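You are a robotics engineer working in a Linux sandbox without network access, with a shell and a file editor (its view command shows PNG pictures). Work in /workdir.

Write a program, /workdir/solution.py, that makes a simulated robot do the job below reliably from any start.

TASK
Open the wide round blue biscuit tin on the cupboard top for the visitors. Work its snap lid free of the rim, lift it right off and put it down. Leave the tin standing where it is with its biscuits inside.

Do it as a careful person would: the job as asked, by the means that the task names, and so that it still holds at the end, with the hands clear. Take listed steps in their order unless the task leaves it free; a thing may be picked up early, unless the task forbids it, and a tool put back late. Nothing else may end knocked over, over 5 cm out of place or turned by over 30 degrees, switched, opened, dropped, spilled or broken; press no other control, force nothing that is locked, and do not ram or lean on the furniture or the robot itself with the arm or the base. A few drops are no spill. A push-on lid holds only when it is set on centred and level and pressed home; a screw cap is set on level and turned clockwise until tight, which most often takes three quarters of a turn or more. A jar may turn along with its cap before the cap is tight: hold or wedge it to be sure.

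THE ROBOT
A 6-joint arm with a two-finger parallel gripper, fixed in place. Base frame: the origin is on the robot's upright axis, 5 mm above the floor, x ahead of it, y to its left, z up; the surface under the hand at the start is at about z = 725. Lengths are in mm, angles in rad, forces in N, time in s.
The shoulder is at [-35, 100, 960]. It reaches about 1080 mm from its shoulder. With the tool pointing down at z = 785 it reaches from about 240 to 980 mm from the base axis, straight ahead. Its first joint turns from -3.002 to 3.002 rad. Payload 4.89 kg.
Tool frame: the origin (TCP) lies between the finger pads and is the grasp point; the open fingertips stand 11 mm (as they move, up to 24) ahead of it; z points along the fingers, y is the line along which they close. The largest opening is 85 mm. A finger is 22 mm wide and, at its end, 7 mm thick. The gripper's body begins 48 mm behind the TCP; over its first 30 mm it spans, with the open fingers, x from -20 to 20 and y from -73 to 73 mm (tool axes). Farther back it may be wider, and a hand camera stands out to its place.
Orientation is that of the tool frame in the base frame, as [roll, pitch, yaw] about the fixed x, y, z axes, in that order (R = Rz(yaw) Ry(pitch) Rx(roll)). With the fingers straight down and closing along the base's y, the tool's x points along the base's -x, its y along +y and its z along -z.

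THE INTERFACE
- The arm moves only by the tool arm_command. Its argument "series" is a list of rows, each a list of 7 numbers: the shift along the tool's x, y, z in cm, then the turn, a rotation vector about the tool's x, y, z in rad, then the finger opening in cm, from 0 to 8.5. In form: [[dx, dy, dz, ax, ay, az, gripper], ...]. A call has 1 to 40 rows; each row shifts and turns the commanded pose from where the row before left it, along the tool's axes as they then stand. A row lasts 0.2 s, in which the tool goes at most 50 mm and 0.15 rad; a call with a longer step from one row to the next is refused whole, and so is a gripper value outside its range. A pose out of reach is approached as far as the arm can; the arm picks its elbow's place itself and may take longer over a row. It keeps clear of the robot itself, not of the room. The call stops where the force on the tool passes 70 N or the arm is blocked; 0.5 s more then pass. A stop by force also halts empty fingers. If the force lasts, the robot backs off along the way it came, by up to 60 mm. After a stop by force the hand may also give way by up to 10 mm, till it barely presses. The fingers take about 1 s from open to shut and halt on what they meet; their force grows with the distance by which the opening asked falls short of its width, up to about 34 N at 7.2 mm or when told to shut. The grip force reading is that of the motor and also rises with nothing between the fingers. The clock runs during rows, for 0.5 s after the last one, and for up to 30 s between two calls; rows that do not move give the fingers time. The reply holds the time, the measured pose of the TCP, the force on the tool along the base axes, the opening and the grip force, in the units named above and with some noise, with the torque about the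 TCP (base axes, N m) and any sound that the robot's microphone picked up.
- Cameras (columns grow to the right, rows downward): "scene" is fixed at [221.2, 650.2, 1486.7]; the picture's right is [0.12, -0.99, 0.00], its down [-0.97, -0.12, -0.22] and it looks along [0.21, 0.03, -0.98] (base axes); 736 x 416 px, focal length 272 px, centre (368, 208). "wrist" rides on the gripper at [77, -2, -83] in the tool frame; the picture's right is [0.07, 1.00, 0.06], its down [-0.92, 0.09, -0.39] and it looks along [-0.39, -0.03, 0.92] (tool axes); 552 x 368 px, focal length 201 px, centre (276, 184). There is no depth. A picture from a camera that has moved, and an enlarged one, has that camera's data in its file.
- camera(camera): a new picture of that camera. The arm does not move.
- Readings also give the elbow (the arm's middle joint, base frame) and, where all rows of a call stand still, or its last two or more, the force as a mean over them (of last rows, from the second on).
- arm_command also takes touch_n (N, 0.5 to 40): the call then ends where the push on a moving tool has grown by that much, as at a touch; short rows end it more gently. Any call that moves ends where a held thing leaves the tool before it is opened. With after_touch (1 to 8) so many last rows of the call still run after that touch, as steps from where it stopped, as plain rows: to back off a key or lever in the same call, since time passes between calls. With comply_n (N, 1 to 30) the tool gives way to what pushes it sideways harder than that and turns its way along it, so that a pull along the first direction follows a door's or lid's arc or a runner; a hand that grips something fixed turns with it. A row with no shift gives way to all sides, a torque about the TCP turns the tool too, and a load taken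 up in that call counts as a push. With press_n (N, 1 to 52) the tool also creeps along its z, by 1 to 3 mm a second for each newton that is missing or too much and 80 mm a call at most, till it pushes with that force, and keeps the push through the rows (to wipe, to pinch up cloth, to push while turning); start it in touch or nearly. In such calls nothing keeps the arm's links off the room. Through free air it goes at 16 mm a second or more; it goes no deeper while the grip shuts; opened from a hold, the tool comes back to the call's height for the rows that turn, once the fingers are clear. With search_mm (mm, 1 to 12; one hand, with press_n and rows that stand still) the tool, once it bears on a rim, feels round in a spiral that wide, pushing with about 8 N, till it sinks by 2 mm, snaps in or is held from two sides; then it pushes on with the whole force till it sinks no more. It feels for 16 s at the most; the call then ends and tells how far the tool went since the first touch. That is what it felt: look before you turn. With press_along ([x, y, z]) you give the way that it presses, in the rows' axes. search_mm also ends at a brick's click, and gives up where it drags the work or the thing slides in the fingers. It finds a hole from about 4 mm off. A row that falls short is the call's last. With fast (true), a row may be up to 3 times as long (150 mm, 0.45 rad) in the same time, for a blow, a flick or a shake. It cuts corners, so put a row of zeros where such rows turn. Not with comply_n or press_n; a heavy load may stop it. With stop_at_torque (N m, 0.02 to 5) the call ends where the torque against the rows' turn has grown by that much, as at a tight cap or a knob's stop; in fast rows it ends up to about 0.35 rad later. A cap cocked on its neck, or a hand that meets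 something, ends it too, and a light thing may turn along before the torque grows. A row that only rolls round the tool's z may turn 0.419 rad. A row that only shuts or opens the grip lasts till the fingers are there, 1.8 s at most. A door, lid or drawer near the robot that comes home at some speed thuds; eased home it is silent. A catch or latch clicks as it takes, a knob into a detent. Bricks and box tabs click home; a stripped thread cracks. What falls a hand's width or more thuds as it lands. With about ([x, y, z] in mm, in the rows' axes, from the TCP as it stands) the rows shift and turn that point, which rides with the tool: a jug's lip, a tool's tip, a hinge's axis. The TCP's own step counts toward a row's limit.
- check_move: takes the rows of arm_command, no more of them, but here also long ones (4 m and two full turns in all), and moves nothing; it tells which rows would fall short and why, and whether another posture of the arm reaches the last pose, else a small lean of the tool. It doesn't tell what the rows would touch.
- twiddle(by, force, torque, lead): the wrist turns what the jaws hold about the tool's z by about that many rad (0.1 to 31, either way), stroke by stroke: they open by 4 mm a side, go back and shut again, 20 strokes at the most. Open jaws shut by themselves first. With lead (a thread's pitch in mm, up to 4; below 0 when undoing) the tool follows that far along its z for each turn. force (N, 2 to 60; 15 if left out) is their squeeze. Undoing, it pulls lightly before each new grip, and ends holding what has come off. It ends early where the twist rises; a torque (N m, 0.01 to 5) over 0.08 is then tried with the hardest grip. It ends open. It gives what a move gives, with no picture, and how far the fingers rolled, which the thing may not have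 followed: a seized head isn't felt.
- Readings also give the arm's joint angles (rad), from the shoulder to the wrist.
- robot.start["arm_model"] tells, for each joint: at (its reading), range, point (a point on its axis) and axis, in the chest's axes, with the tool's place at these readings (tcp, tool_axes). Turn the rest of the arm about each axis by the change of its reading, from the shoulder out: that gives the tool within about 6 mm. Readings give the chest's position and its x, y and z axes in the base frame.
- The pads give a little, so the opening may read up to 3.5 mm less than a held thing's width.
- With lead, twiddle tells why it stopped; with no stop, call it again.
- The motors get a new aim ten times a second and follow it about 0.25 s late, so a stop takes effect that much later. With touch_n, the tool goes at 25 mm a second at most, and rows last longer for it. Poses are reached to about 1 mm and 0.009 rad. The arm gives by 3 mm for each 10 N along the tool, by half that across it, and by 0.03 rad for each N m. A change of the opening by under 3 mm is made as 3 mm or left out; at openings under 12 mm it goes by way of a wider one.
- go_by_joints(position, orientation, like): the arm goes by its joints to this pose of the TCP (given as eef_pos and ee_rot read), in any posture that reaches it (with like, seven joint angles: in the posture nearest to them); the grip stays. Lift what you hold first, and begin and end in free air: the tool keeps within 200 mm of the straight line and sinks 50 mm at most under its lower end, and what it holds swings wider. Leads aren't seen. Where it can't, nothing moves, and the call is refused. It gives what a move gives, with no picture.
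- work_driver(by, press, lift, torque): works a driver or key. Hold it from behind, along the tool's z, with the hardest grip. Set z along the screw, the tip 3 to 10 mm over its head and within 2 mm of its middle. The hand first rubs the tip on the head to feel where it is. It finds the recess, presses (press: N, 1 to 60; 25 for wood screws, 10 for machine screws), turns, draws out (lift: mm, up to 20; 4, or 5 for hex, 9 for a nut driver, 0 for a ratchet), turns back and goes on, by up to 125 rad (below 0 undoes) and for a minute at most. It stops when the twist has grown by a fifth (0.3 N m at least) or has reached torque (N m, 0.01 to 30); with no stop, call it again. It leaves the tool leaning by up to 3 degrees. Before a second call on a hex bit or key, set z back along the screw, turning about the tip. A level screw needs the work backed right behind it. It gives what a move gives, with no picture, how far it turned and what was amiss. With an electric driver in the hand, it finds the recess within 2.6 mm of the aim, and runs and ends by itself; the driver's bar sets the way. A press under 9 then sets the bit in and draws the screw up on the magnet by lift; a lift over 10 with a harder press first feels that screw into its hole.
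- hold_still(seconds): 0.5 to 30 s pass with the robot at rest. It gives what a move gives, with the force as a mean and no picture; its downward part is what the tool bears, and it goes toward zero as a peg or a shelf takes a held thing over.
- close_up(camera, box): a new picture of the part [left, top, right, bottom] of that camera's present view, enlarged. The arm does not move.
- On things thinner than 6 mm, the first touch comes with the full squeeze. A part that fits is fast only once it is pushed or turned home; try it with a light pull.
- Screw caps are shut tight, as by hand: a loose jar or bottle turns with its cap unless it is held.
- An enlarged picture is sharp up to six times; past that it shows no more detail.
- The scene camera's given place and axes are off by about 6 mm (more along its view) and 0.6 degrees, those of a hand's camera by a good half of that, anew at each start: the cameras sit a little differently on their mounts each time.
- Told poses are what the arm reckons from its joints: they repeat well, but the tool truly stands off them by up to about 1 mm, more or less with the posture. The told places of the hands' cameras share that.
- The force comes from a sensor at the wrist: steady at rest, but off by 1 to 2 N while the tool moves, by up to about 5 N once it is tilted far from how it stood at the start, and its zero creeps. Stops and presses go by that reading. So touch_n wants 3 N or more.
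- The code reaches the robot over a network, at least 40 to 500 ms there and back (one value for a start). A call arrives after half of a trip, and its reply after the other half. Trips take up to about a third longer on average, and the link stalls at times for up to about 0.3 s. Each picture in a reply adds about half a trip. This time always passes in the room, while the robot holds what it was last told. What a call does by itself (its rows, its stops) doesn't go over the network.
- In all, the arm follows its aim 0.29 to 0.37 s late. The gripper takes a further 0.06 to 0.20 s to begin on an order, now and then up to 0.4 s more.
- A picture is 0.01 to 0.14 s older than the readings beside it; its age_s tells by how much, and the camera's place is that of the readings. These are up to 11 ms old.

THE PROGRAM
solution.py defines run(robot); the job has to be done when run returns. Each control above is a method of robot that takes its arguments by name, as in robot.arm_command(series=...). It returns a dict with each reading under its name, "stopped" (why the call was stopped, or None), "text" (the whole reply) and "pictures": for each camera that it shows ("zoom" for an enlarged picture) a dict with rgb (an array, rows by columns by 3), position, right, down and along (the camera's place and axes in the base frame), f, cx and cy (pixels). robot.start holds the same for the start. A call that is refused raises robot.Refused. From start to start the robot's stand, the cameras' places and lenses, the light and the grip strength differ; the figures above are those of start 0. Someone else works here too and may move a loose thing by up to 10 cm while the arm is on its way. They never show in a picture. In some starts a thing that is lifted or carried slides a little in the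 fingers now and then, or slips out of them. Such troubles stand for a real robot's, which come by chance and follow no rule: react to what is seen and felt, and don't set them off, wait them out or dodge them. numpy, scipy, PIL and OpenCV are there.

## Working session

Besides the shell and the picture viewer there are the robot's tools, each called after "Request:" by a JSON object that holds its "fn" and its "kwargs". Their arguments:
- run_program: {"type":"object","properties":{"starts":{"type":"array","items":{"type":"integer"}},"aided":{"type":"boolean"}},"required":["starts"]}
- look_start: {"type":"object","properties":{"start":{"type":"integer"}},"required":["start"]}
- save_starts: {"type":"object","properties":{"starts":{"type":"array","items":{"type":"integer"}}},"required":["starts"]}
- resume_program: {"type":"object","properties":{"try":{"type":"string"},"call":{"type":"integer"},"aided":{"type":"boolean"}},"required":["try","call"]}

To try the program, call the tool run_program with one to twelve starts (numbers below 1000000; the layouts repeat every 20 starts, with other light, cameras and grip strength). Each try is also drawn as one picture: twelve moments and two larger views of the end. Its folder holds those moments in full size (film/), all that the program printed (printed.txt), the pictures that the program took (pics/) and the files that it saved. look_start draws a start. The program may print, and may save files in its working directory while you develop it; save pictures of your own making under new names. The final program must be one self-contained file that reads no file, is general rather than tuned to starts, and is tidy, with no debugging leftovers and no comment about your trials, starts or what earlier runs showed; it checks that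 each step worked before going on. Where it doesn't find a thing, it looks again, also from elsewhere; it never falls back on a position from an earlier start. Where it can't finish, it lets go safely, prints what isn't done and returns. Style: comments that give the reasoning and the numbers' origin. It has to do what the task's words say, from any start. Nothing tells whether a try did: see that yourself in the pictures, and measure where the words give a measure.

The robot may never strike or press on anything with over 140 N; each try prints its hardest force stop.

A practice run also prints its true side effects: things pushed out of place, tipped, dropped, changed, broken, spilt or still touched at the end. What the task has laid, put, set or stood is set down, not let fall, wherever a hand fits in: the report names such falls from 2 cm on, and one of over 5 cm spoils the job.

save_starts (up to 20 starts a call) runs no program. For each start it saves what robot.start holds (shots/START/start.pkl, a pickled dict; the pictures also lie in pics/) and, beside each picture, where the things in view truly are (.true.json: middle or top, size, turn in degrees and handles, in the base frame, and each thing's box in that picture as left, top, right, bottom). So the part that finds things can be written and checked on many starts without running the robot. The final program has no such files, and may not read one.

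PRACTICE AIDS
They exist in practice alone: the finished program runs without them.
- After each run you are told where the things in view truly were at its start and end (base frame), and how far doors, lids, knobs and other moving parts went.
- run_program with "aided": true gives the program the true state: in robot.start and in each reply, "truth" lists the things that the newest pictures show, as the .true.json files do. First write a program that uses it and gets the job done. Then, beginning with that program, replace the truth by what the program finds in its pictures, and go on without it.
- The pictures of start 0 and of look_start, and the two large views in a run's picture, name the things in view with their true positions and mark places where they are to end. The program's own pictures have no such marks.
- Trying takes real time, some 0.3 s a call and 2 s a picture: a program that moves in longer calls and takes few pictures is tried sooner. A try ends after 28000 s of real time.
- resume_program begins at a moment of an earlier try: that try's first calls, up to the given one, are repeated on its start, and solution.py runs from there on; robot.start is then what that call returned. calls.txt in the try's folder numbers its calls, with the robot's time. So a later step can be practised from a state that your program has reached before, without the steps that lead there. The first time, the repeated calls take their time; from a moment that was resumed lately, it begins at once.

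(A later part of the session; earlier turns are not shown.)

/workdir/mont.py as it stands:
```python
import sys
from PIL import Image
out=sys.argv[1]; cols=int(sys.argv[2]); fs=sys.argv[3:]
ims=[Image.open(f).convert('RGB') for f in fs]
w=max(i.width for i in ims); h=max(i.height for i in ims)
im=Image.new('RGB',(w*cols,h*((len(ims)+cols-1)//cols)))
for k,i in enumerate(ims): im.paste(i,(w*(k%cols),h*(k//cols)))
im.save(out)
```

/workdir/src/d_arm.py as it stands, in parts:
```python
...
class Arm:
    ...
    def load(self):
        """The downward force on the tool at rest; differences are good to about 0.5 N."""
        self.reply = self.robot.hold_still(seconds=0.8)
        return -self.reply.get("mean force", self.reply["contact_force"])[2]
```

```bash
cd /workdir && cat src/c_room.py src/d_arm.py
```

```text
# --------------------------------------------------- finding room for the lid

def blur(image, cells):
    return cv2.GaussianBlur(image, (0, 0), cells)


def steepness(image, cell):
    return np.hypot(*np.gradient(image, cell))


class Ground:
    """One view laid out on the cupboard top, its cells sorted into wood, cloth and the rest.

    Sheen and shade change the wood's colour too much to draw borders by it. But wood is
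    smooth, while things (clear bottles too) and the top's own borders show sharp edges.
    The folded towel lies flat, a few mm thick, and so counts as ground.
    """

    def __init__(self, view, grid, top_z):
        def shaped(mask, how, radius):
            return cv2.morphologyEx(mask.astype(np.uint8), how, disc(radius / grid.cell)) > 0

        rgb = view.sample(view.rgb, grid.at(top_z))
        self.seen = shaped(np.isfinite(rgb[..., 0]) & view.clear_of_fingers(grid.at(top_z)),
                           cv2.MORPH_ERODE, 10)
        colour = np.log(np.nan_to_num(rgb) + 8)    # differences of logs ignore brightness
        grey = colour.mean(axis=2)
        warmth = blur(cv2.medianBlur(colour[..., 0] - colour[..., 2], 5), 1.2)

        # The checks are about 22 mm wide and the white stripes 10: closing by 12 mm joins
        # the checks, and blue that holds a disc of 18 mm radius is a tin, lid or mug.
        blue = view.sample(view.blue, grid.at(top_z), outside=0) > 0.5
        plain = shaped(blue, cv2.MORPH_OPEN, 18)
        checked = shaped(blue, cv2.MORPH_CLOSE, 12) & ~plain
        checked = grid.patches(shaped(checked, cv2.MORPH_OPEN, 12), 100 ** 2)
        # Blur pales the outermost row of checks; it is still bluer than red.
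        checked |= (warmth < -0.05) & (grid.distance_to(checked) < 35) & ~plain
        self.cloth = shaped(checked, cv2.MORPH_CLOSE, 12)
        # The towel's hem, a white stripe and its shadow reach 18 mm past its last checks.
        off_cloth = grid.distance_to(self.cloth) > 18

        # An edge is a change of 2.2 % a mm. The grain reaches that only in specks. What
        # comes up to the hem is taken to go on across it.
        slope = np.hypot(steepness(blur(cv2.medianBlur(grey, 5), 1.2), grid.cell),
                         steepness(warmth, grid.cell))
        edges = grid.patches((slope > 0.022) & off_cloth & self.seen, 18 ** 2)
        self.edges = edges | (~off_cloth & ~self.cloth & (grid.distance_to(edges) < 12))

        # Wood is the warmer of the two sorts of smooth surface (Otsu's split). The top is
        # what of it touches the tin or the towel; a warm wall does not.
        smooth = self.seen & off_cloth & ~self.edges & ~blue
        levels = np.clip(200 * warmth[smooth], 0, 200).astype(np.uint8)
        split = cv2.threshold(levels, 0, 255, cv2.THRESH_OTSU)[0] / 200
        labels, _ = ndimage.label(shaped((warmth > split) | ~off_cloth, cv2.MORPH_OPEN, 10))
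        self.top = (labels > 0) & np.isin(labels, labels[grid.distance_to(plain | checked) < 15])

        pattern = np.clip(blur(grey, 1.0) - blur(grey, 4.0), -0.05, 0.05)
        self.pattern = pattern * (grid.distance_to(self.edges | ~self.seen) > 16)


class RoomMap:
    """The radius of free, flat ground round each point of the top, as two views agree on it."""

    def __init__(self, first, second, top_z):
        self.grid = grid = Grid(first.place, 560, 2.0)
        a, b = Ground(first, grid, top_z), Ground(second, grid, top_z)
        self.from_cloth = grid.distance_to(a.cloth | b.cloth)
        self.room = grid.distance_to(a.edges | b.edges | ~(a.seen | b.seen))

        def under_lid(image):
            return mean_over_ring(image, 0, LID_RADIUS / grid.cell)

        # Only at the top's own level do grain and checks fall on the same cells in both
        # views. The added term, a contrast of 1 %, keeps a blank wall from passing by chance.
        level = under_lid(a.pattern * b.pattern) / (
            under_lid((a.pattern ** 2 + b.pattern ** 2) * a.seen * b.seen) / 2 + 0.01 ** 2)
        self.room[(level < 0.35) | (under_lid(a.top | b.top) < 0.75)] = 0
        self.room[grid.distance(np.zeros(2)) > 950] = 0    # beyond the upright hand's reach

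    def roomiest(self):
        """The point with the most room, and that room."""
        return self.grid.best(self.room)

    def roomiest_on_wood(self):
        """The same among points off the towel, where a lid comes to bear on the top itself."""
        # Smoothing picks the middle of a stretch that is all equally roomy.
        xy, _ = self.grid.best((self.room + blur(self.room, 8)) * (self.from_cloth > 8))
        return xy, self.room[self.grid.distance(xy) == 0][0]


# ------------------------------------------------------------------- the arm

REST = (np.zeros(3), np.zeros(3))


def outward(place):
    """The level direction from the robot toward a place."""
    return unit(np.array([place[0], place[1], 0.0]))


def stretch(place, axes):
    """Shoulder to wrist for a pose of the tool; the straight arm spans 817 mm.

    From the arm's model: the first joint's axis meets the shoulder's at (60, 0, 960),
    the hand lies 133 mm beside the arm's plane, and the wrist is 242 mm behind the TCP
    and 100 mm to the robot's side of the tool's axis.
    """
    lean = np.arcsin(axes[:, 2] @ outward(place))
    x, y, z = place - 242 * axes[:, 2] - [60, 0, 960]
    in_plane = np.sqrt(max(x * x + y * y - 133 ** 2, 0))
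    return np.hypot(in_plane - 100 * np.cos(lean), z - 100 * np.sin(lean))


def hand_axes(place, twist=0.0, lean=0.0):
    """Tool axes with the fingers down and, at no twist, the camera on the robot's side.

    High over the far tin an upright hand is out of reach. So the fingers lean outward,
    which draws the wrist in, as far as it takes to keep the elbow a little bent.
    """
    out = outward(place)
    upright = rotation((np.arctan2(out[1], out[0]) + twist) * UP) @ np.diag([-1.0, 1.0, -1.0])
    for angle in np.arange(lean, 0.8, 0.02):
        axes = rotation(angle * np.cross(out, UP)) @ upright
        if stretch(place, axes) < 805:
            return axes
    raise Unfinished("the place is out of the arm's reach")


class Arm:
    """Straight moves in the base frame, and the newest readings."""

    def __init__(self, robot):
        self.robot = robot
        self.reply = robot.start
        self.asked_opening = 85.0

    @property
    def place(self):
        return np.array(self.reply["eef_pos"], float)

    @property
    def axes(self):
        return Rotation.from_euler("xyz", self.reply["ee_rot"]).as_matrix()

    @property
    def opening(self):
        return self.reply["opening"]

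    def send(self, steps, **options):
        """Run rows of (shift in mm, turn), 40 to a call, until one call is stopped."""
        rows = [[float(v) for v in (*np.divide(shift, 10), *turn, self.asked_opening / 10)]
                for shift, turn in steps]
        for first in range(0, len(rows), 40):
            self.reply = self.robot.arm_command(series=rows[first:first + 40], **options)
            if self.reply["stopped"]:
                break

    def move(self, place, axes=None, speed=220.0, touch=None):
        """Go straight toward a pose at up to speed (mm/s); True if the tool got there.

        Quick moves ease in and out, so that a held lid is not jerked. Two rows of rest
        follow, as the arm lags and pictures and readings want it still.
        """
        start = self.axes
        shift = np.asarray(place, float) - self.place
        turn = Rotation.from_matrix(start.T @ (start if axes is None else axes)).as_rotvec()
        turn_a_row = min(0.14, max(0.02, speed / 1500))
        rows = max(np.linalg.norm(shift) / (0.2 * speed), np.linalg.norm(turn) / turn_a_row, 1)
        if speed > 30:
            done = (1 - np.cos(np.linspace(0, np.pi, int(np.ceil(rows * np.pi / 2)) + 1))) / 2
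        else:
            done = np.linspace(0, 1, int(np.ceil(rows)) + 1)
        steps = [((start @ rotation(a * turn)).T @ shift * (b - a), turn * (b - a))
                 for a, b in zip(done, done[1:])]
        self.send(steps + [REST] * 2, **({"touch_n": touch} if touch else {}))
        # A move that falls short of reach is not told as a stop, so the place is checked too.
        return not self.reply["stopped"] and np.linalg.norm(self.place - place) < 5

    def set_fingers(self, opening):
        self.asked_opening = opening
        self.send([REST] * 2)

    def load(self):
        """The downward force on the tool at rest; differences are good to about 0.5 N."""
        self.reply = self.robot.hold_still(seconds=0.8)
        return -self.reply.get("mean force", self.reply["contact_force"])[2]
```

```bash
cd /workdir && cat src/e_job.py; cat showlog.py; ls runs
```

```text
# ------------------------------------------------------------------- the job

LOOK_HEIGHT = 355.0   # TCP over the top when looking: the tips clear the bottles by 120 mm
CARRY_HEIGHT = 285.0  # lid over the top: bottles of 216 mm, the skirt, and 55 mm for a sag
ROUND_KNOB = 40.0     # finger opening that passes the knob with 9 mm a side
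TOUCH_HEIGHT = 26.7   # TCP over the outline when, so opened, the tips meet the lid's face
GRIP_HEIGHT = TOUCH_HEIGHT + 3    # the tips come 1.5 mm further forward as they shut
LID_LOAD = 3.0        # N; the lid alone weighs about 1.4, so more means that the tin hangs on
SPARE_ROOM = 10.0     # round a lid on the map, whose edges are drawn some 7 mm too wide


class Slipped(Exception):
    """The lid has left the fingers."""


class Job:
    def __init__(self, robot):
        self.robot = robot
        self.arm = Arm(robot)
        self.mount = np.zeros(6)    # the hand camera's mounting error
        self.top_z = TOP_Z
        self.radius = LID_RADIUS
        self.tin = None             # the shut lid's centre, once it has been touched
        self.in_hand = None         # the held lid, in the tool's frame
        self.left_at = None         # the lid as it was let go
        self.empty_load = 0.0       # the force sensor's zero, taken just before gripping
        self.surveys = []           # pairs of views of places for the lid

    def run(self):
        views, knob = self.find_tin()
        self.top_z = knob[2] - KNOB_RISE - TIN_HEIGHT
        self.survey(views)
        for _ in range(6):
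            lid = self.measure_lid(knob)
            if lid is not None and self.grip(lid):
                try:
                    self.work_free()
                    self.put_down()
                    break
                except Slipped:
                    print("The lid slipped out of the fingers; looking for it again.")
                    knob = self.arm.place
            knob = self.find_knob_again(knob)
        else:
            raise Unfinished("the knob could not be gripped and kept hold of")
        self.check_result()

    # -- moving and looking

    def go(self, place, axes=None, speed=220.0):
        """A move through free air, which has to arrive."""
        for _ in range(2):
            arrived = self.arm.move(place, axes, speed)
            self.check_hold()
            if arrived:
                return
            if np.linalg.norm(self.arm.reply["contact_force"]) > 10 or "force" in str(
                    self.arm.reply["stopped"]):
                break
        raise Unfinished("the arm was stopped or fell short on its way")

    def rise(self):
        """Take the empty hand straight up to where nothing is in its way, and open it."""
        place = np.array([*self.arm.place[:2], self.top_z + LOOK_HEIGHT])
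        if self.arm.place[2] < place[2] - 20:
            self.go(place, self.reachable(place, self.arm.axes))
        self.arm.asked_opening = 85.0

    @staticmethod
    def reachable(place, axes):
        return axes if stretch(place, axes) < 810 else hand_axes(place)

    def look(self):
        picture = self.robot.camera(camera="wrist")["pictures"]["wrist"]
        return View(picture, self.arm.axes).correct(self.mount)

    def look_from(self, xy, lean=0.0):
        self.rise()
        place = np.array([xy[0], xy[1], self.top_z + LOOK_HEIGHT])
        self.go(place, hand_axes(place, lean=lean))
        return self.look()

    def look_twice(self, xy, lean=0.0):
        """Two views from 90 mm apart, over a point."""
        aside = 45 * np.cross(UP, outward(xy))[:2]
        return [self.look_from(xy[:2] + side * aside, lean) for side in (1, -1)]

    # -- finding the tin and a place for its lid

    def find_tin(self):
        """Two views from over the tin, and its knob's place.

        The scene camera only tells which way to look first, as it also sees the robot's
        blue caps. The hand looks that way from near the robot, where no wall is, and goes
        out only to what it has seen itself. Failing that, it scans the robot's front.
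        """
        lid_z = TOP_Z + TIN_HEIGHT
        scene = View(self.robot.start["pictures"]["scene"])
        hints = [place for _, place in blue_discs(scene, lid_z) if place[0] > 0]
        x, y, _ = (hints + [self.arm.place])[0]
        for turn in (0.0, 0.5, 1.0, 0.25, -0.5, -1.0):
            bearing = np.clip(np.arctan2(y, x) + turn, -1.0, np.pi / 2)
            view = self.look_from(500 * np.array([np.cos(bearing), np.sin(bearing)]), lean=0.5)
            for _, place in blue_discs(view, lid_z):
                views = self.look_twice(place - 40 * outward(place))
                knob = triangulate_knob(*views)
                if knob is not None:
                    return views, knob
        raise Unfinished("the blue tin was not found")

    def find_knob_again(self, near):
        """Look for the lid where it was last known, then from nearer and to both sides."""
        out = outward(near)
        aside = np.cross(UP, out)
        for offset in (-40 * out, -160 * out, -200 * out - 130 * aside, -200 * out + 130 * aside):
            knob = triangulate_knob(*self.look_twice(near + offset))
            if knob is not None and knob[2] > self.top_z:
                return knob
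        raise Unfinished("the lid's knob is nowhere to be seen on the cupboard")

    def survey(self, views):
        """Look at the widest gap on the top from above, and then at the best bare part of it."""
        gap, room = RoomMap(*views, self.top_z).roomiest()
        # From afar, tall things hide part of a gap; so one that looks too small may do.
        for side in (-1, 1):
            if room < 0.8 * self.radius:
                here = views[0].place
                there = 0.75 * rotation(0.3 * side * UP) @ here
                gap, room = RoomMap(*self.look_twice(there, lean=0.2), self.top_z).roomiest()
        if room >= 0.8 * self.radius:
            self.surveys = [self.look_twice(gap, lean=0.25)]
            bare, room = RoomMap(*self.surveys[0], self.top_z).roomiest_on_wood()
            if room >= 0.9 * self.radius:
                self.surveys.append(self.look_twice(bare - 20 * outward(bare)[:2], lean=0.1))
        if not self.spots():
            raise Unfinished("there is no room to put the lid down, so it was left on")

    def spots(self):
        """Places for the lid, best first: one where it bears on the wood, then the roomiest."""
        maps = [RoomMap(*(view.correct(self.mount) for view in pair), self.top_z)
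                for pair in self.surveys]
        found = [m.roomiest_on_wood() for m in maps[1:]] + [m.roomiest() for m in maps[:1]]
        return [xy for xy, room in found if room >= self.radius + SPARE_ROOM]

    # -- taking the lid off

    def measure_lid(self, knob):
        """The lid's pose from close by, or None if it is not (or did not stay) there.

        The first time, the hand turns through 100 degrees between the views. The camera's
        mounting error turns with it while the lid does not, which tells the two apart.
        The hand stays within the lid's outline, where nothing else can stand.
        """
        first_time = self.tin is None
        views = [self.look_from(knob)]
        pixel = knob_near(views[0], knob, 20)
        if pixel is None:
            return None
        knob = views[0].on_plane(pixel, knob, UP)
        close = knob + 95 * UP
        for twist in (-1.8, -0.9, 0.0) if first_time else (-0.9, 0.0):
            self.go(close, hand_axes(close, twist))
            views.append(self.look())
            if knob_near(views[-1], knob, 20) is None:
                return None
        lid = lid_round_knob(views, knob, self.radius)
        lid, mount, share = fit_lid(views, lid, self.mount, calibrate=first_time)
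        if share < (0.6 if first_time else 0.3):
            return None
        self.mount, self.radius = mount, lid.radius
        return lid

    def grip(self, lid):
        """Take the knob between the fingertips; True if it is held."""
        arm = self.arm
        # The lean that the top of the lift needs is taken now, so that the lid stays level.
        lifted = np.array([*lid.centre[:2], self.top_z + CARRY_HEIGHT + GRIP_HEIGHT])
        axes = turn_between(UP, lid.normal) @ hand_axes(lifted)
        # Leaning, the pads still have to meet the knob's head, 15 mm ahead of the TCP,
        # and one corner of the 22 mm wide tips comes lower.
        sine = np.linalg.norm(np.cross(axes[:, 2], lid.normal))
        corner = 11 * sine - 7 * (1 - np.sqrt(1 - sine ** 2))
        touching = lid.centre + (TOUCH_HEIGHT - 15 + corner) * lid.normal - 15 * axes[:, 2]
        spare = (GRIP_HEIGHT - TOUCH_HEIGHT) * lid.normal

        arm.asked_opening = ROUND_KNOB
        self.go(touching + 40 * lid.normal, axes, speed=100)
        if knob_near(self.look(), lid.knob, 4) is None:
            return False
        if not arm.move(touching + 16 * lid.normal, axes, speed=25, touch=4):
            return False
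        if self.tin is None:
            # No turn of the hand shows the camera's error along the tool (up to 10 mm);
            # a light touch on the shut lid does.
            if arm.move(touching - 14 * lid.normal, axes, speed=5, touch=3):
                return False
            error = (arm.place - touching)[2]
            self.mount[2] -= error
            lid, touching = replace(lid, centre=lid.centre + error * UP), touching + error * UP
            self.tin = lid.centre
            self.top_z = lid.centre[2] - TIN_HEIGHT * lid.radius / LID_RADIUS
            arm.move(touching + spare, axes, speed=10)
        else:
            arm.move(touching + spare, axes, speed=8, touch=3)

        self.empty_load = arm.load()
        arm.set_fingers(2 * KNOB_RADIUS + 5)    # close in first, so the pads don't strike it
        arm.set_fingers(0.0)
        if not self.knob_between_fingers():
            arm.set_fingers(ROUND_KNOB)
            return False
        self.hold(lid)
        return True

    def knob_between_fingers(self):
        return 1.2 * KNOB_RADIUS < self.arm.opening < 2.6 * KNOB_RADIUS

    def hold(self, lid):
        axes = self.arm.axes
        self.in_hand = Lid((lid.centre - self.arm.place) @ axes, lid.normal @ axes, lid.radius)

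    @property
    def held(self):
        """The held lid, in the base frame."""
        lid, axes = self.in_hand, self.arm.axes
        return Lid(self.arm.place + axes @ lid.centre, axes @ lid.normal, lid.radius)

    def check_hold(self):
        if self.in_hand is not None and not self.knob_between_fingers():
            self.in_hand = None
            self.arm.set_fingers(ROUND_KNOB)
            raise Slipped

    def look_at_held(self):
        """See how the lid sits in the fingers now: the round knob lets it swivel."""
        lid, _, share = fit_lid([self.look()], self.held, self.mount, held=True)
        if share > 0.3:    # the fingers hide a quarter, and blue behind it some more
            self.hold(lid)
        else:
            self.arm.send([REST] * 3)
            self.check_hold()

    def work_free(self):
        """Pull the lid out of its snap and clear of the rim, with the tin staying down.

        A pull of 6 mm parts the snap against the tin's own weight. If the tin comes along
        instead, it is set back, the lid is rocked in its seat, and the next pull is brisker.
        """
        arm = self.arm
        seat, axes, normal = arm.place, arm.axes, self.held.normal
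        for speed in (5, 15, 30, 60):
            arm.move(seat + 6 * normal, axes, speed)
            if arm.load() - self.empty_load < LID_LOAD:
                # Slowly while the skirt still overlaps the rim, and weigh once more above it.
                arm.move(seat + (SKIRT + 6) * normal, axes, speed=15)
                load = arm.load() - self.empty_load
                self.check_hold()
                if load < LID_LOAD:
                    return
            self.check_hold()
            arm.move(seat, axes, speed=10)
            for axis in ([1, 0, 0], [-1, 0, 0], [0, 1, 0], [0, -1, 0], [0, 0, 0]):
                arm.move(seat, axes @ rotation(0.03 * np.array(axis)), speed=10)
        raise Unfinished("the lid does not come out of its snap without lifting the tin")

    # -- putting the lid down

    def carry(self, xy, height, speed=130.0):
        """Bring the held lid, level, to that height of its outline over the top."""
        centre = np.array([xy[0], xy[1], self.top_z + height])
        axes = turn_between(self.held.normal, UP) @ self.arm.axes
        axes = self.reachable(centre - axes @ self.in_hand.centre, axes)
        self.go(centre - axes @ self.in_hand.centre, axes, speed)
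        self.look_at_held()

    def put_down(self):
        for spot in self.spots():
            self.carry(self.held.centre, CARRY_HEIGHT)
            self.carry(spot, CARRY_HEIGHT)
            if self.lower(spot, SKIRT):
                self.let_go()
                return
        raise Unfinished("no place was free for the lid")

    def lower(self, xy, height):
        """Lower the lid until it is borne; True if that is at the height expected."""
        self.carry(xy, height + 130, speed=100)
        for _ in range(3):
            self.carry(xy, height + 30, speed=70)
            if self.held.tilt > 0.05:
                self.carry(xy, height + 25, speed=50)
            sink = self.held.centre[2] - (self.top_z + height) + 10
            borne = not self.arm.move(self.arm.place - sink * UP, speed=10, touch=5)
            self.check_hold()
            self.look_at_held()
            # The towel under it adds up to 6 mm, and the heights are good to about 4.
            if borne and self.held.centre[2] < self.top_z + height + 11:
                return True
        return False

    def let_go(self):
        """Open just past the knob, so that no fingertip scrapes the lid, and draw back."""
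        self.left_at, self.in_hand = self.held, None
        self.arm.set_fingers(2 * KNOB_RADIUS + 12)
        self.go(self.arm.place + 30 * UP, speed=60)
        self.rise()

    def check_result(self):
        """See that the lid lies flat where it was left, and the tin stands open in its place."""
        view = self.look()
        if knob_near(view, self.left_at.knob, 20) is None:
            raise Unfinished("the lid is off, but is not seen where it was set down")
        view = self.look_from(self.tin)
        grid = Grid(self.tin, 200, 2.0)
        mouth = grid.at(self.tin[2])
        if view.sample(view.blue, mouth, outside=0)[grid.distance(self.tin) < 70].mean() > 0.5:
            raise Unfinished("the tin still looks shut")
        edges = steepness(view.sample(view.blueness, mouth, outside=0), grid.cell)
        r = self.radius / grid.cell
        rim, _ = grid.best(mean_over_ring(np.sqrt(edges), r - 2, r + 1))
        if np.linalg.norm(rim - self.tin[:2]) > 20:
            raise Unfinished("the lid is off and set down, but the tin is not seen in its place")
        print("The tin stands open in its place, and its lid lies on the cupboard top.")

    def give_up(self):
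        """Leave things safe: a lid still held goes back onto the tin, and the hand goes up."""
        if self.in_hand is not None:
            seat = self.tin[2] - self.top_z
            if np.linalg.norm(self.held.centre - self.tin) > 10:
                self.carry(self.held.centre, CARRY_HEIGHT)
                self.carry(self.tin, CARRY_HEIGHT)
                self.lower(self.tin, seat)
            self.let_go()
        self.rise()


def run(robot):
    job = Job(robot)
    try:
        job.run()
    except (Unfinished, robot.Refused) as trouble:
        print(f"Not done: {trouble}.")
        try:
            job.give_up()
        except (Unfinished, Slipped, robot.Refused):
            print("The hand could not be cleared either, and stays where it is.")
import pickle,sys
L=pickle.load(open(sys.argv[1]+'/log.pkl','rb')); i=0
lo=int(sys.argv[2]) if len(sys.argv)>2 else 0; hi=int(sys.argv[3]) if len(sys.argv)>3 else 999
for n,k,l in L:
    if n not in('note','start'): i+=1
    if not lo<=i<=hi: continue
    if n=='note':
        if k[0]!='knob_near' or k[1]=='None': print('      ',k[0],k[1].replace('array','').replace('np.float64','').replace('np.float32','').replace('  ',' ')[:230])
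    elif 'eef_pos' in l:
        extra=[x[:90] for x in l['text'].split('\n') if not x.startswith(('time','eef_pos','ee_rot','contact_force','torque','opening','gripper_force','joint','elbow','chest','mean'))]
        print(i,l['time'],l['eef_pos'],'F',l['contact_force'],'o',l['opening'],*extra)
002_start0
003_start0
003_start1
003_start2
003_start3
003_start4
003_start5
004_start0
004_start1
004_start5
005_start10
005_start11
005_start12
005_start13
005_start14
005_start2
005_start3
005_start4
005_start6
005_start7
005_start8
005_start9
006_start2
007_start10
007_start11
007_start12
007_start13
007_start14
007_start15
007_start3
007_start4
007_start6
007_start7
007_start8
007_start9
008_start7
```

```bash
cd /workdir && python3 showlog.py runs/008_start7; ls runs/008_start7 runs/008_start7/pics runs/008_start7/film
```

```text
0 0.0 [155.9, 466.3, 1068.8] F [0.0, 0.0, 0.0] o 85.1
       blue_discs [(1.100000023841858, ([560., 725., 810.]))]
1 3.6 [304.9, 396.0, 1080.1] F [-0.4, 0.4, 0.4] o 85.1
       blue_discs [(0.9849967360496521, ([580., 735., 810.]))]
3 7.8 [520.4, 731.0, 1079.6] F [-0.2, 0.4, 0.3] o 85.1
5 9.8 [591.2, 675.4, 1080.5] F [-0.1, 0.1, 0.0] o 85.1
       triangulate_knob ([572.922, 726.671, 825.102])
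       roomiest (([383.9, 835.2]), (68.96376))
7 13.4 [453.6, 400.0, 1078.0] F [-0.6, 0.6, 0.4] o 85.1
9 15.4 [508.4, 327.8, 1079.2] F [-0.2, 0.9, 0.4] o 85.1
       roomiest (([510.9, 306.3]), (137.92752))
11 17.2 [488.8, 345.5, 1079.5] F [0.1, 0.3, 0.4] o 85.1
13 19.3 [533.6, 267.5, 1078.4] F [-0.4, 0.6, 0.6] o 85.1
       roomiest_on_wood (([598.7, 293. ]), (118.06778))
15 21.3 [561.2, 324.7, 1079.1] F [-0.1, 0.5, 0.3] o 85.1
17 23.3 [600.3, 243.6, 1078.9] F [-0.4, 0.8, 0.5] o 85.1
       roomiest_on_wood (([596. , 293.8]), (118.016945))
       roomiest (([520.7, 305. ]), (134.01492))
       spots [([596. , 293.8]), ([520.7, 305. ])]
19 28.4 [573.4, 726.9, 1078.0] F [-0.3, 0.0, -0.1] o 85.1
21 33.9 [573.3, 727.0, 920.0] F [0.5, 0.2, 0.4] o 85.1
23 37.3 [573.4, 727.0, 920.2] F [0.0, 0.4, 0.1] o 85.1
25 40.7 [573.3, 726.9, 920.1] F [0.4, 0.1, 0.0] o 85.1
       fit_lid (Lid(centre=([572.229, 723.856, 815.285]), normal=([ 0.005, -0.002, 1.  ]), radius=(99.36443140391572)), ([ 0.389, -0.639, -3.313, 0.  , 0.002, 0.006]), (0.8833333333333333))
27 42.7 [571.4, 722.0, 883.0] F [-0.2, 0.1, 0.2] o 39.9
29 44.9 [571.5, 722.2, 859.7] F [0.0, 0.0, 0.1] o 39.9
30 48.5 [571.4, 722.0, 846.8] F [-0.2, 0.4, 1.1] o 39.9 stopped in row 15: the force on the tool changed by as much as was asked; the commanded po
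31 50.0 [571.1, 722.2, 850.2] F [0.0, 0.2, -0.1] o 39.9
32 51.4 [571.1, 722.2, 850.1] F [-0.1, 0.4, -0.1] o 39.9
33 52.9 [571.0, 722.2, 850.1] F [0.0, 0.5, -0.3] o 27.4
34 54.5 [570.9, 722.3, 850.2] F [-0.2, 0.7, 0.3] o 20.5
       grip True
35 56.8 [570.9, 722.5, 855.9] F [-0.3, 0.1, -1.8] o 20.5 heard: pop
36 58.1 [570.9, 722.5, 855.9] F [0.0, 0.3, -1.6] o 20.5
37 60.3 [571.1, 722.6, 870.1] F [-0.3, 0.3, -1.3] o 20.5
38 61.6 [571.1, 722.6, 870.1] F [-0.3, 0.3, -1.6] o 20.5
       work_free None
       roomiest_on_wood (([593.369, 290.73 ]), (118.06778))
       roomiest (([519.385, 301.33 ]), (132.8006))
       spots [([593.369, 290.73 ]), ([519.385, 301.33 ])]
39 65.3 [570.8, 722.4, 1050.3] F [0.2, 0.0, -1.2] o 20.5
       fit_lid (Lid(centre=([ 572.164, 724.282, 1018.906]), normal=([ 0.002, -0.002, 1.  ]), radius=(99.36443140391572)), ([ 0.389, -0.639, -6.805, 0.  , 0.002, 0.006]), (0.7))
41 72.0 [590.5, 289.0, 1049.9] F [-0.4, 0.1, -1.3] o 20.5
       fit_lid (Lid(centre=([ 591.854, 290.583, 1018.153]), normal=([-0.001, -0.001, 1.  ]), radius=(99.36443140391572)), ([ 0.389, -0.639, -6.805, 0.  , 0.002, 0.006]), (0.65))
43 75.6 [592.5, 288.7, 909.6] F [0.3, -0.1, -0.8] o 20.5
       fit_lid (Lid(centre=([594.192, 290.301, 877.778]), normal=([-0.002, -0.  , 1.  ]), radius=(99.36443140391572)), ([ 0.389, -0.639, -6.805, 0.  , 0.002, 0.006]), (0.65))
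45 79.2 [592.3, 289.1, 809.9] F [-0.4, 0.6, -0.5] o 20.5
       fit_lid (Lid(centre=([594.239, 290.759, 778.029]), normal=([-0.  , 0.002, 1.  ]), radius=(99.36443140391572)), ([ 0.389, -0.639, -6.805, 0.  , 0.002, 0.006]), (0.5916666666666667))
47 83.3 [592.6, 288.3, 783.5] F [-0.1, -0.4, 0.1] o 20.5 stopped in row 17: the force on the tool changed by as much as was asked; the commanded po
       fit_lid (Lid(centre=([593.659, 290.362, 752.085]), normal=([ 0.014, -0.017, 1.  ]), radius=(99.36443140391572)), ([ 0.389, -0.639, -6.805, 0.  , 0.002, 0.006]), (0.55))
       lower True
49 85.0 [592.6, 288.3, 783.6] F [0.1, 0.0, 0.4] o 34.6
50 86.9 [591.5, 289.0, 813.1] F [-0.3, -0.3, -0.4] o 34.6
51 90.1 [591.7, 289.8, 1088.5] F [0.0, -0.1, -0.2] o 34.6
53 94.5 [572.6, 723.8, 1089.6] F [-0.1, -0.3, -0.3] o 85.1
runs/008_start7:
calls.txt
film
film.png
log.pkl
pics
printed.txt
solution.py

runs/008_start7/film:
00_0s.png
01_8s.png
02_19s.png
03_28s.png
04_34s.png
05_48s.png
06_54s.png
07_65s.png
08_72s.png
09_79s.png
10_90s.png
11_95s.png

runs/008_start7/pics:
000_scene.json
000_scene.png
000_wrist.json
000_wrist.png
002_wrist.json
002_wrist.png
005_wrist.json
005_wrist.png
007_wrist.json
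007_wrist.png
010_wrist.json
010_wrist.png
012_wrist.json
012_wrist.png
014_wrist.json
014_wrist.png
017_wrist.json
017_wrist.png
019_wrist.json
019_wrist.png
021_wrist.json
021_wrist.png
024_wrist.json
024_wrist.png
027_wrist.json
027_wrist.png
029_wrist.json
029_wrist.png
032_wrist.json
032_wrist.png
034_wrist.json
034_wrist.png
050_wrist.json
050_wrist.png
053_wrist.json
053_wrist.png
055_wrist.json
055_wrist.png
058_wrist.json
058_wrist.png
060_wrist.json
060_wrist.png
066_wrist.json
066_wrist.png
068_wrist.json
068_wrist.png
```

View /workdir/runs/008_start7/film.png

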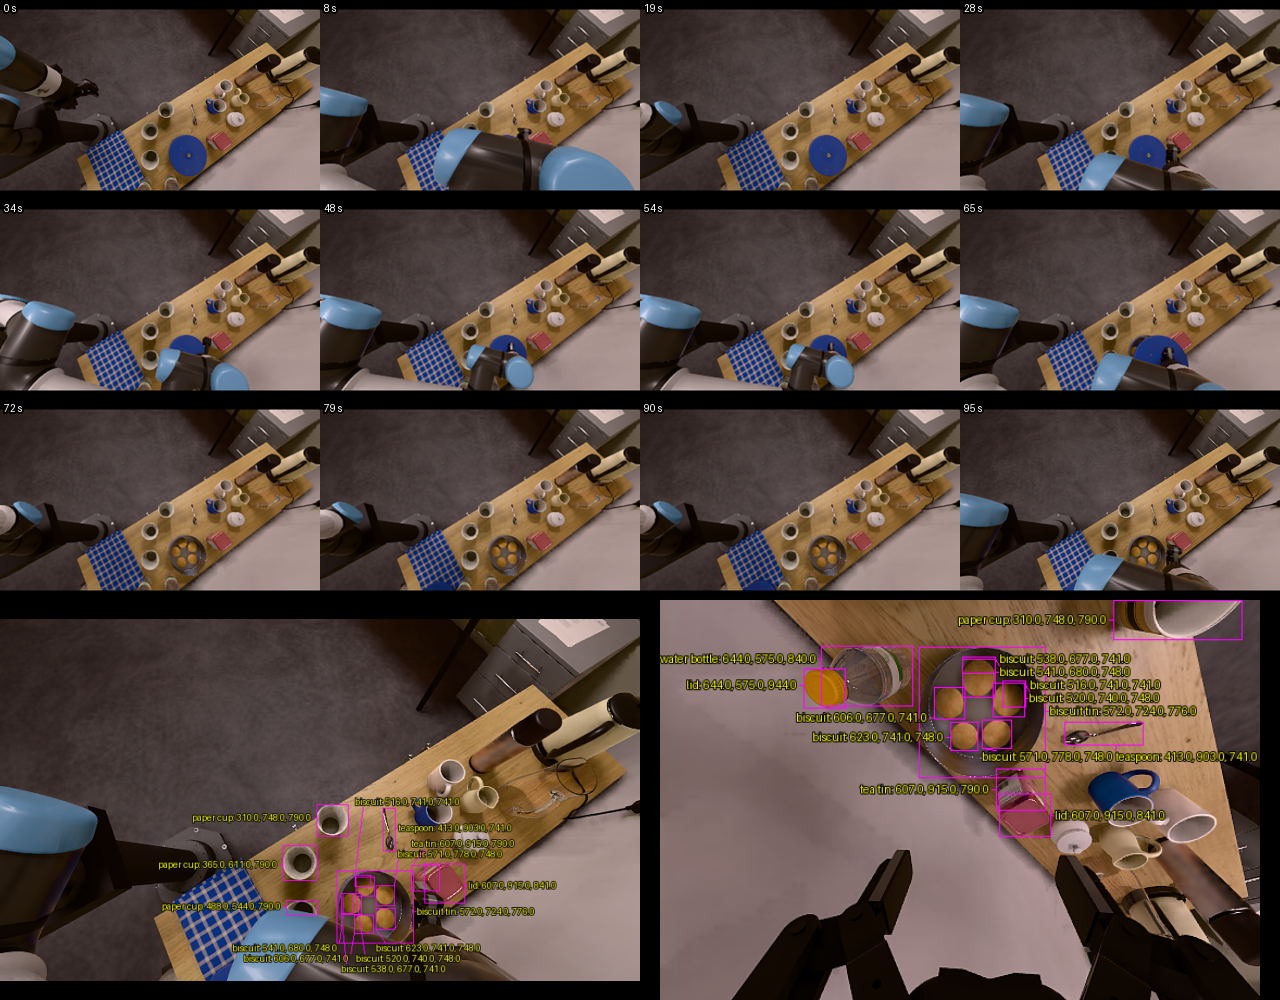

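```bash
cd /workdir && python3 mont.py v.png 3 runs/008_start7/pics/{007,012,021,053,066,068}_wrist.png; python3 - <<'E'
import pickle
L=pickle.load(open('runs/008_start7/log.pkl','rb'))
for n,k,l in L[-8:]:
    if l and 'truth' in l:
        print(n, str(l['truth'])[:1500])
E
```

```text
arm_command [{'name': 'biscuit tin', 'centre': [572.0, 724.0, 776.0], 'size': [196.0, 196.0, 85.0], 'yaw': -89.0, 'tilt': 0, 'foot_top_z': [734.0, 819.0]}, {'name': 'lid', 'centre': [593.0, 290.0, 754.0], 'size': [202.0, 202.0, 34.0], 'yaw': -89.0, 'tilt': 2, 'foot_top_z': [732.0, 776.0], 'handles': [[593.0, 290.0, 767.0]]}, {'name': 'water bottle', 'centre': [594.0, 449.0, 840.0], 'size': [64.0, 64.0, 213.0], 'yaw': -128.0, 'tilt': 0, 'foot_top_z': [734.0, 947.0]}, {'name': 'tea towel', 'centre': [421.0, 343.0, 736.0], 'corners': [[582.0, 456.0, 739.0], [252.0, 452.0, 732.0], [264.0, 221.0, 735.0], [590.0, 233.0, 734.0]], 'top_z': 753.0, 'own_corners': [[252.0, 452.0, 732.0], [253.0, 447.0, 735.0], [260.0, 448.0, 738.0], [265.0, 448.0, 740.0]], 'lies_open': 0.26}, {'name': 'paper cup', 'centre': [488.0, 544.0, 790.0], 'size': [90.0, 88.0, 112.0], 'yaw': -35.0, 'tilt': 0, 'foot_top_z': [734.0, 846.0]}, {'name': 'water bottle', 'centre': [644.0, 575.0, 840.0], 'size': [64.0, 64.0, 213.0], 'yaw': -79.0, 'tilt': 0, 'foot_top_z': [734.0, 947.0]}, {'name': 'paper cup', 'centre': [365.0, 611.0, 790.0], 'size': [90.0, 88.0, 112.0], 'yaw': -166.0, 'tilt': 0, 'foot_top_z': [734.0, 846.0]}]
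arm_command [{'name': 'biscuit tin', 'centre': [572.0, 724.0, 776.0], 'size': [196.0, 196.0, 85.0], 'yaw': -89.0, 'tilt': 0, 'foot_top_z': [734.0, 819.0]}, {'name': 'lid', 'centre': [593.0, 290.0, 754.0], 'size': [202.0, 202.0, 34.0], 'yaw': -89.0, 'tilt': 2, 'foot_top_z': [732.0, 776.0], 'handles': [[593.0, 290.0, 767.0]]}, {'name': 'water bottle', 'centre': [594.0, 449.0, 840.0], 'size': [64.0, 64.0, 213.0], 'yaw': -128.0, 'tilt': 0, 'foot_top_z': [734.0, 947.0]}, {'name': 'tea towel', 'centre': [421.0, 343.0, 736.0], 'corners': [[582.0, 456.0, 739.0], [252.0, 452.0, 732.0], [264.0, 221.0, 735.0], [590.0, 233.0, 734.0]], 'top_z': 753.0, 'own_corners': [[252.0, 452.0, 732.0], [253.0, 447.0, 735.0], [260.0, 448.0, 738.0], [265.0, 448.0, 740.0]], 'lies_open': 0.26}, {'name': 'paper cup', 'centre': [488.0, 544.0, 790.0], 'size': [90.0, 88.0, 112.0], 'yaw': -35.0, 'tilt': 0, 'foot_top_z': [734.0, 846.0]}, {'name': 'water bottle', 'centre': [644.0, 575.0, 840.0], 'size': [64.0, 64.0, 213.0], 'yaw': -79.0, 'tilt': 0, 'foot_top_z': [734.0, 947.0]}, {'name': 'paper cup', 'centre': [365.0, 611.0, 790.0], 'size': [90.0, 88.0, 112.0], 'yaw': -166.0, 'tilt': 0, 'foot_top_z': [734.0, 846.0]}]
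arm_command [{'name': 'biscuit tin', 'centre': [572.0, 724.0, 776.0], 'size': [196.0, 196.0, 85.0], 'yaw': -89.0, 'tilt': 0, 'foot_top_z': [734.0, 819.0]}, {'name': 'water bottle', 'centre': [594.0, 449.0, 840.0], 'size': [64.0, 64.0, 213.0], 'yaw': -128.0, 'tilt': 0, 'foot_top_z': [734.0, 947.0]}, {'name': 'lid', 'centre': [593.0, 290.0, 754.0], 'size': [202.0, 202.0, 34.0], 'yaw': -89.0, 'tilt': 2, 'foot_top_z': [732.0, 776.0], 'handles': [[593.0, 290.0, 767.0]]}, {'name': 'water bottle', 'centre': [644.0, 575.0, 840.0], 'size': [64.0, 64.0, 213.0], 'yaw': -79.0, 'tilt': 0, 'foot_top_z': [734.0, 947.0]}, {'name': 'tea towel', 'centre': [421.0, 343.0, 736.0], 'corners': [[582.0, 456.0, 739.0], [252.0, 452.0, 732.0], [264.0, 221.0, 735.0], [590.0, 233.0, 734.0]], 'top_z': 753.0, 'own_corners': [[252.0, 452.0, 732.0], [253.0, 447.0, 735.0], [260.0, 448.0, 738.0], [265.0, 448.0, 740.0]], 'lies_open': 0.26}, {'name': 'paper cup', 'centre': [488.0, 544.0, 790.0], 'size': [90.0, 88.0, 112.0], 'yaw': -35.0, 'tilt': 0, 'foot_top_z': [734.0, 846.0]}]
camera [{'name': 'biscuit tin', 'centre': [572.0, 724.0, 776.0], 'size': [196.0, 196.0, 85.0], 'yaw': -89.0, 'tilt': 0, 'foot_top_z': [734.0, 819.0]}, {'name': 'lid', 'centre': [594.0, 449.0, 944.0], 'size': [32.0, 32.0, 13.0], 'yaw': -128.0, 'tilt': 0, 'foot_top_z': [937.0, 950.0]}, {'name': 'water bottle', 'centre': [594.0, 449.0, 840.0], 'size': [64.0, 64.0, 213.0], 'yaw': -128.0, 'tilt': 0, 'foot_top_z': [734.0, 947.0]}, {'name': 'lid', 'centre': [593.0, 290.0, 754.0], 'size': [202.0, 202.0, 34.0], 'yaw': -89.0, 'tilt': 2, 'foot_top_z': [732.0, 776.0], 'handles': [[593.0, 290.0, 767.0]]}, {'name': 'water bottle', 'centre': [644.0, 575.0, 840.0], 'size': [64.0, 64.0, 213.0], 'yaw': -79.0, 'tilt': 0, 'foot_top_z': [734.0, 947.0]},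 {'name': 'tea towel', 'centre': [421.0, 343.0, 736.0], 'corners': [[582.0, 456.0, 739.0], [252.0, 452.0, 732.0], [264.0, 221.0, 735.0], [590.0, 233.0, 734.0]], 'top_z': 753.0, 'own_corners': [[252.0, 452.0, 732.0], [253.0, 447.0, 735.0], [260.0, 448.0, 738.0], [265.0, 448.0, 740.0]], 'lies_open': 0.26}, {'name': 'paper cup', 'centre': [488.0, 544.0, 790.0], 'size': [90.0, 88.0, 112.0], 'yaw': -35.0, 'tilt': 0, 'foot_top_z': [734.0, 846.0]}]
arm_command [{'name': 'biscuit tin', 'centre': [572.0, 724.0, 776.0], 'size': [196.0, 196.0, 85.0], 'yaw': -89.0, 'tilt': 0, 'foot_top_z': [734.0, 819.0]}, {'name': 'lid', 'centre': [594.0, 449.0, 944.0], 'size': [32.0, 32.0, 13.0], 'yaw': -128.0, 'tilt': 0, 'foot_top_z': [937.0, 950.0]}, {'name': 'lid', 'centre': [607.0, 915.0, 841.0], 'size': [82.0, 82.0, 18.0], 'yaw': -89.0, 'tilt': 0, 'foot_top_z': [832.0, 850.0]}, {'name': 'water bottle', 'centre': [644.0, 575.0, 840.0], 'size': [64.0, 64.0, 213.0], 'yaw': -79.0, 'tilt': 0, 'foot_top_z': [734.0, 947.0]}, {'name': 'biscuit', 'centre': [623.0, 741.0, 748.0], 'size': [55.0, 55.0, 7.0], 'yaw': -124.0, 'tilt': 0, 'foot_top_z': [745.0, 752.0]}, {'name': 'biscuit', 'centre': [571.0, 778.0, 748.0], 'size': [55.0, 55.0, 7.0], 'yaw': -77.0, 'tilt': 0, 'foot_top_z': [745.0, 752.0]}, {'name': 'biscuit', 'centre': [520.0, 740.0, 748.0], 'size': [55.0, 55.0, 7.0], 'yaw': -30.0, 'tilt': 0, 'foot_top_z': [745.0, 752.0]}, {'name': 'paper cup', 'centre': [488.0, 544.0, 790.0], 'size': [90.0, 88.0, 112.0], 'yaw': -35.0, 'tilt': 0, 'foot_top_z': [734.0, 846.0]}, {'name': 'tea tin', 'centre': [607.0, 915.0, 790.0], 'size': [74.0, 74.0, 113.0], 'yaw': -89.0, 'tilt': 0, 'foot_top_z': [734.0, 847.0]}, {'name': 'paper cup', 'centre': [365.0, 611.0, 790.0], 'size': [90.0, 88.0, 112.0], 'yaw': -166.0, 'tilt':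 0, 'foot_top_z': [734.0, 846.0]}, {'name': 'water bottle', 'centre': [594.0, 449.0, 840.0], 'size': [64.0, 64.0, 213.0], 'yaw': -128.0, 'tilt': 0, 'foot
camera [{'name': 'biscuit tin', 'centre': [572.0, 724.0, 776.0], 'size': [196.0, 196.0, 85.0], 'yaw': -89.0, 'tilt': 0, 'foot_top_z': [734.0, 819.0]}, {'name': 'lid', 'centre': [644.0, 575.0, 944.0], 'size': [32.0, 32.0, 13.0], 'yaw': -79.0, 'tilt': 0, 'foot_top_z': [937.0, 950.0]}, {'name': 'lid', 'centre': [607.0, 915.0, 841.0], 'size': [82.0, 82.0, 18.0], 'yaw': -89.0, 'tilt': 0, 'foot_top_z': [832.0, 850.0]}, {'name': 'water bottle', 'centre': [644.0, 575.0, 840.0], 'size': [64.0, 64.0, 213.0], 'yaw': -79.0, 'tilt': 0, 'foot_top_z': [734.0, 947.0]}, {'name': 'biscuit', 'centre': [623.0, 741.0, 748.0], 'size': [55.0, 55.0, 7.0], 'yaw': -124.0, 'tilt': 0, 'foot_top_z': [745.0, 752.0]}, {'name': 'biscuit', 'centre': [541.0, 680.0, 748.0], 'size': [55.0, 55.0, 7.0], 'yaw': 17.0, 'tilt': 0, 'foot_top_z': [745.0, 752.0]}, {'name': 'biscuit', 'centre': [571.0, 778.0, 748.0], 'size': [55.0, 55.0, 7.0], 'yaw': -77.0, 'tilt': 0, 'foot_top_z': [745.0, 752.0]}, {'name': 'biscuit', 'centre': [520.0, 740.0, 748.0], 'size': [55.0, 55.0, 7.0], 'yaw': -30.0, 'tilt': 0, 'foot_top_z': [745.0, 752.0]}, {'name': 'biscuit', 'centre': [606.0, 677.0, 741.0], 'size': [55.0, 55.0, 7.0], 'yaw': -171.0, 'tilt': 0, 'foot_top_z': [738.0, 745.0]}, {'name': 'biscuit', 'centre': [538.0, 677.0, 741.0], 'size': [55.0, 55.0, 7.0], 'yaw': 142.0, 'tilt': 0, 'foot_top_z': [738.0, 745.0]}, {'name': 'biscuit', 'centre': [516.0, 741.0, 741.0], 'size': [55.0, 55.0, 7.0], 'yaw': 95.0, 'tilt': 0, 'foot_top_z': [738.0, 745.
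```

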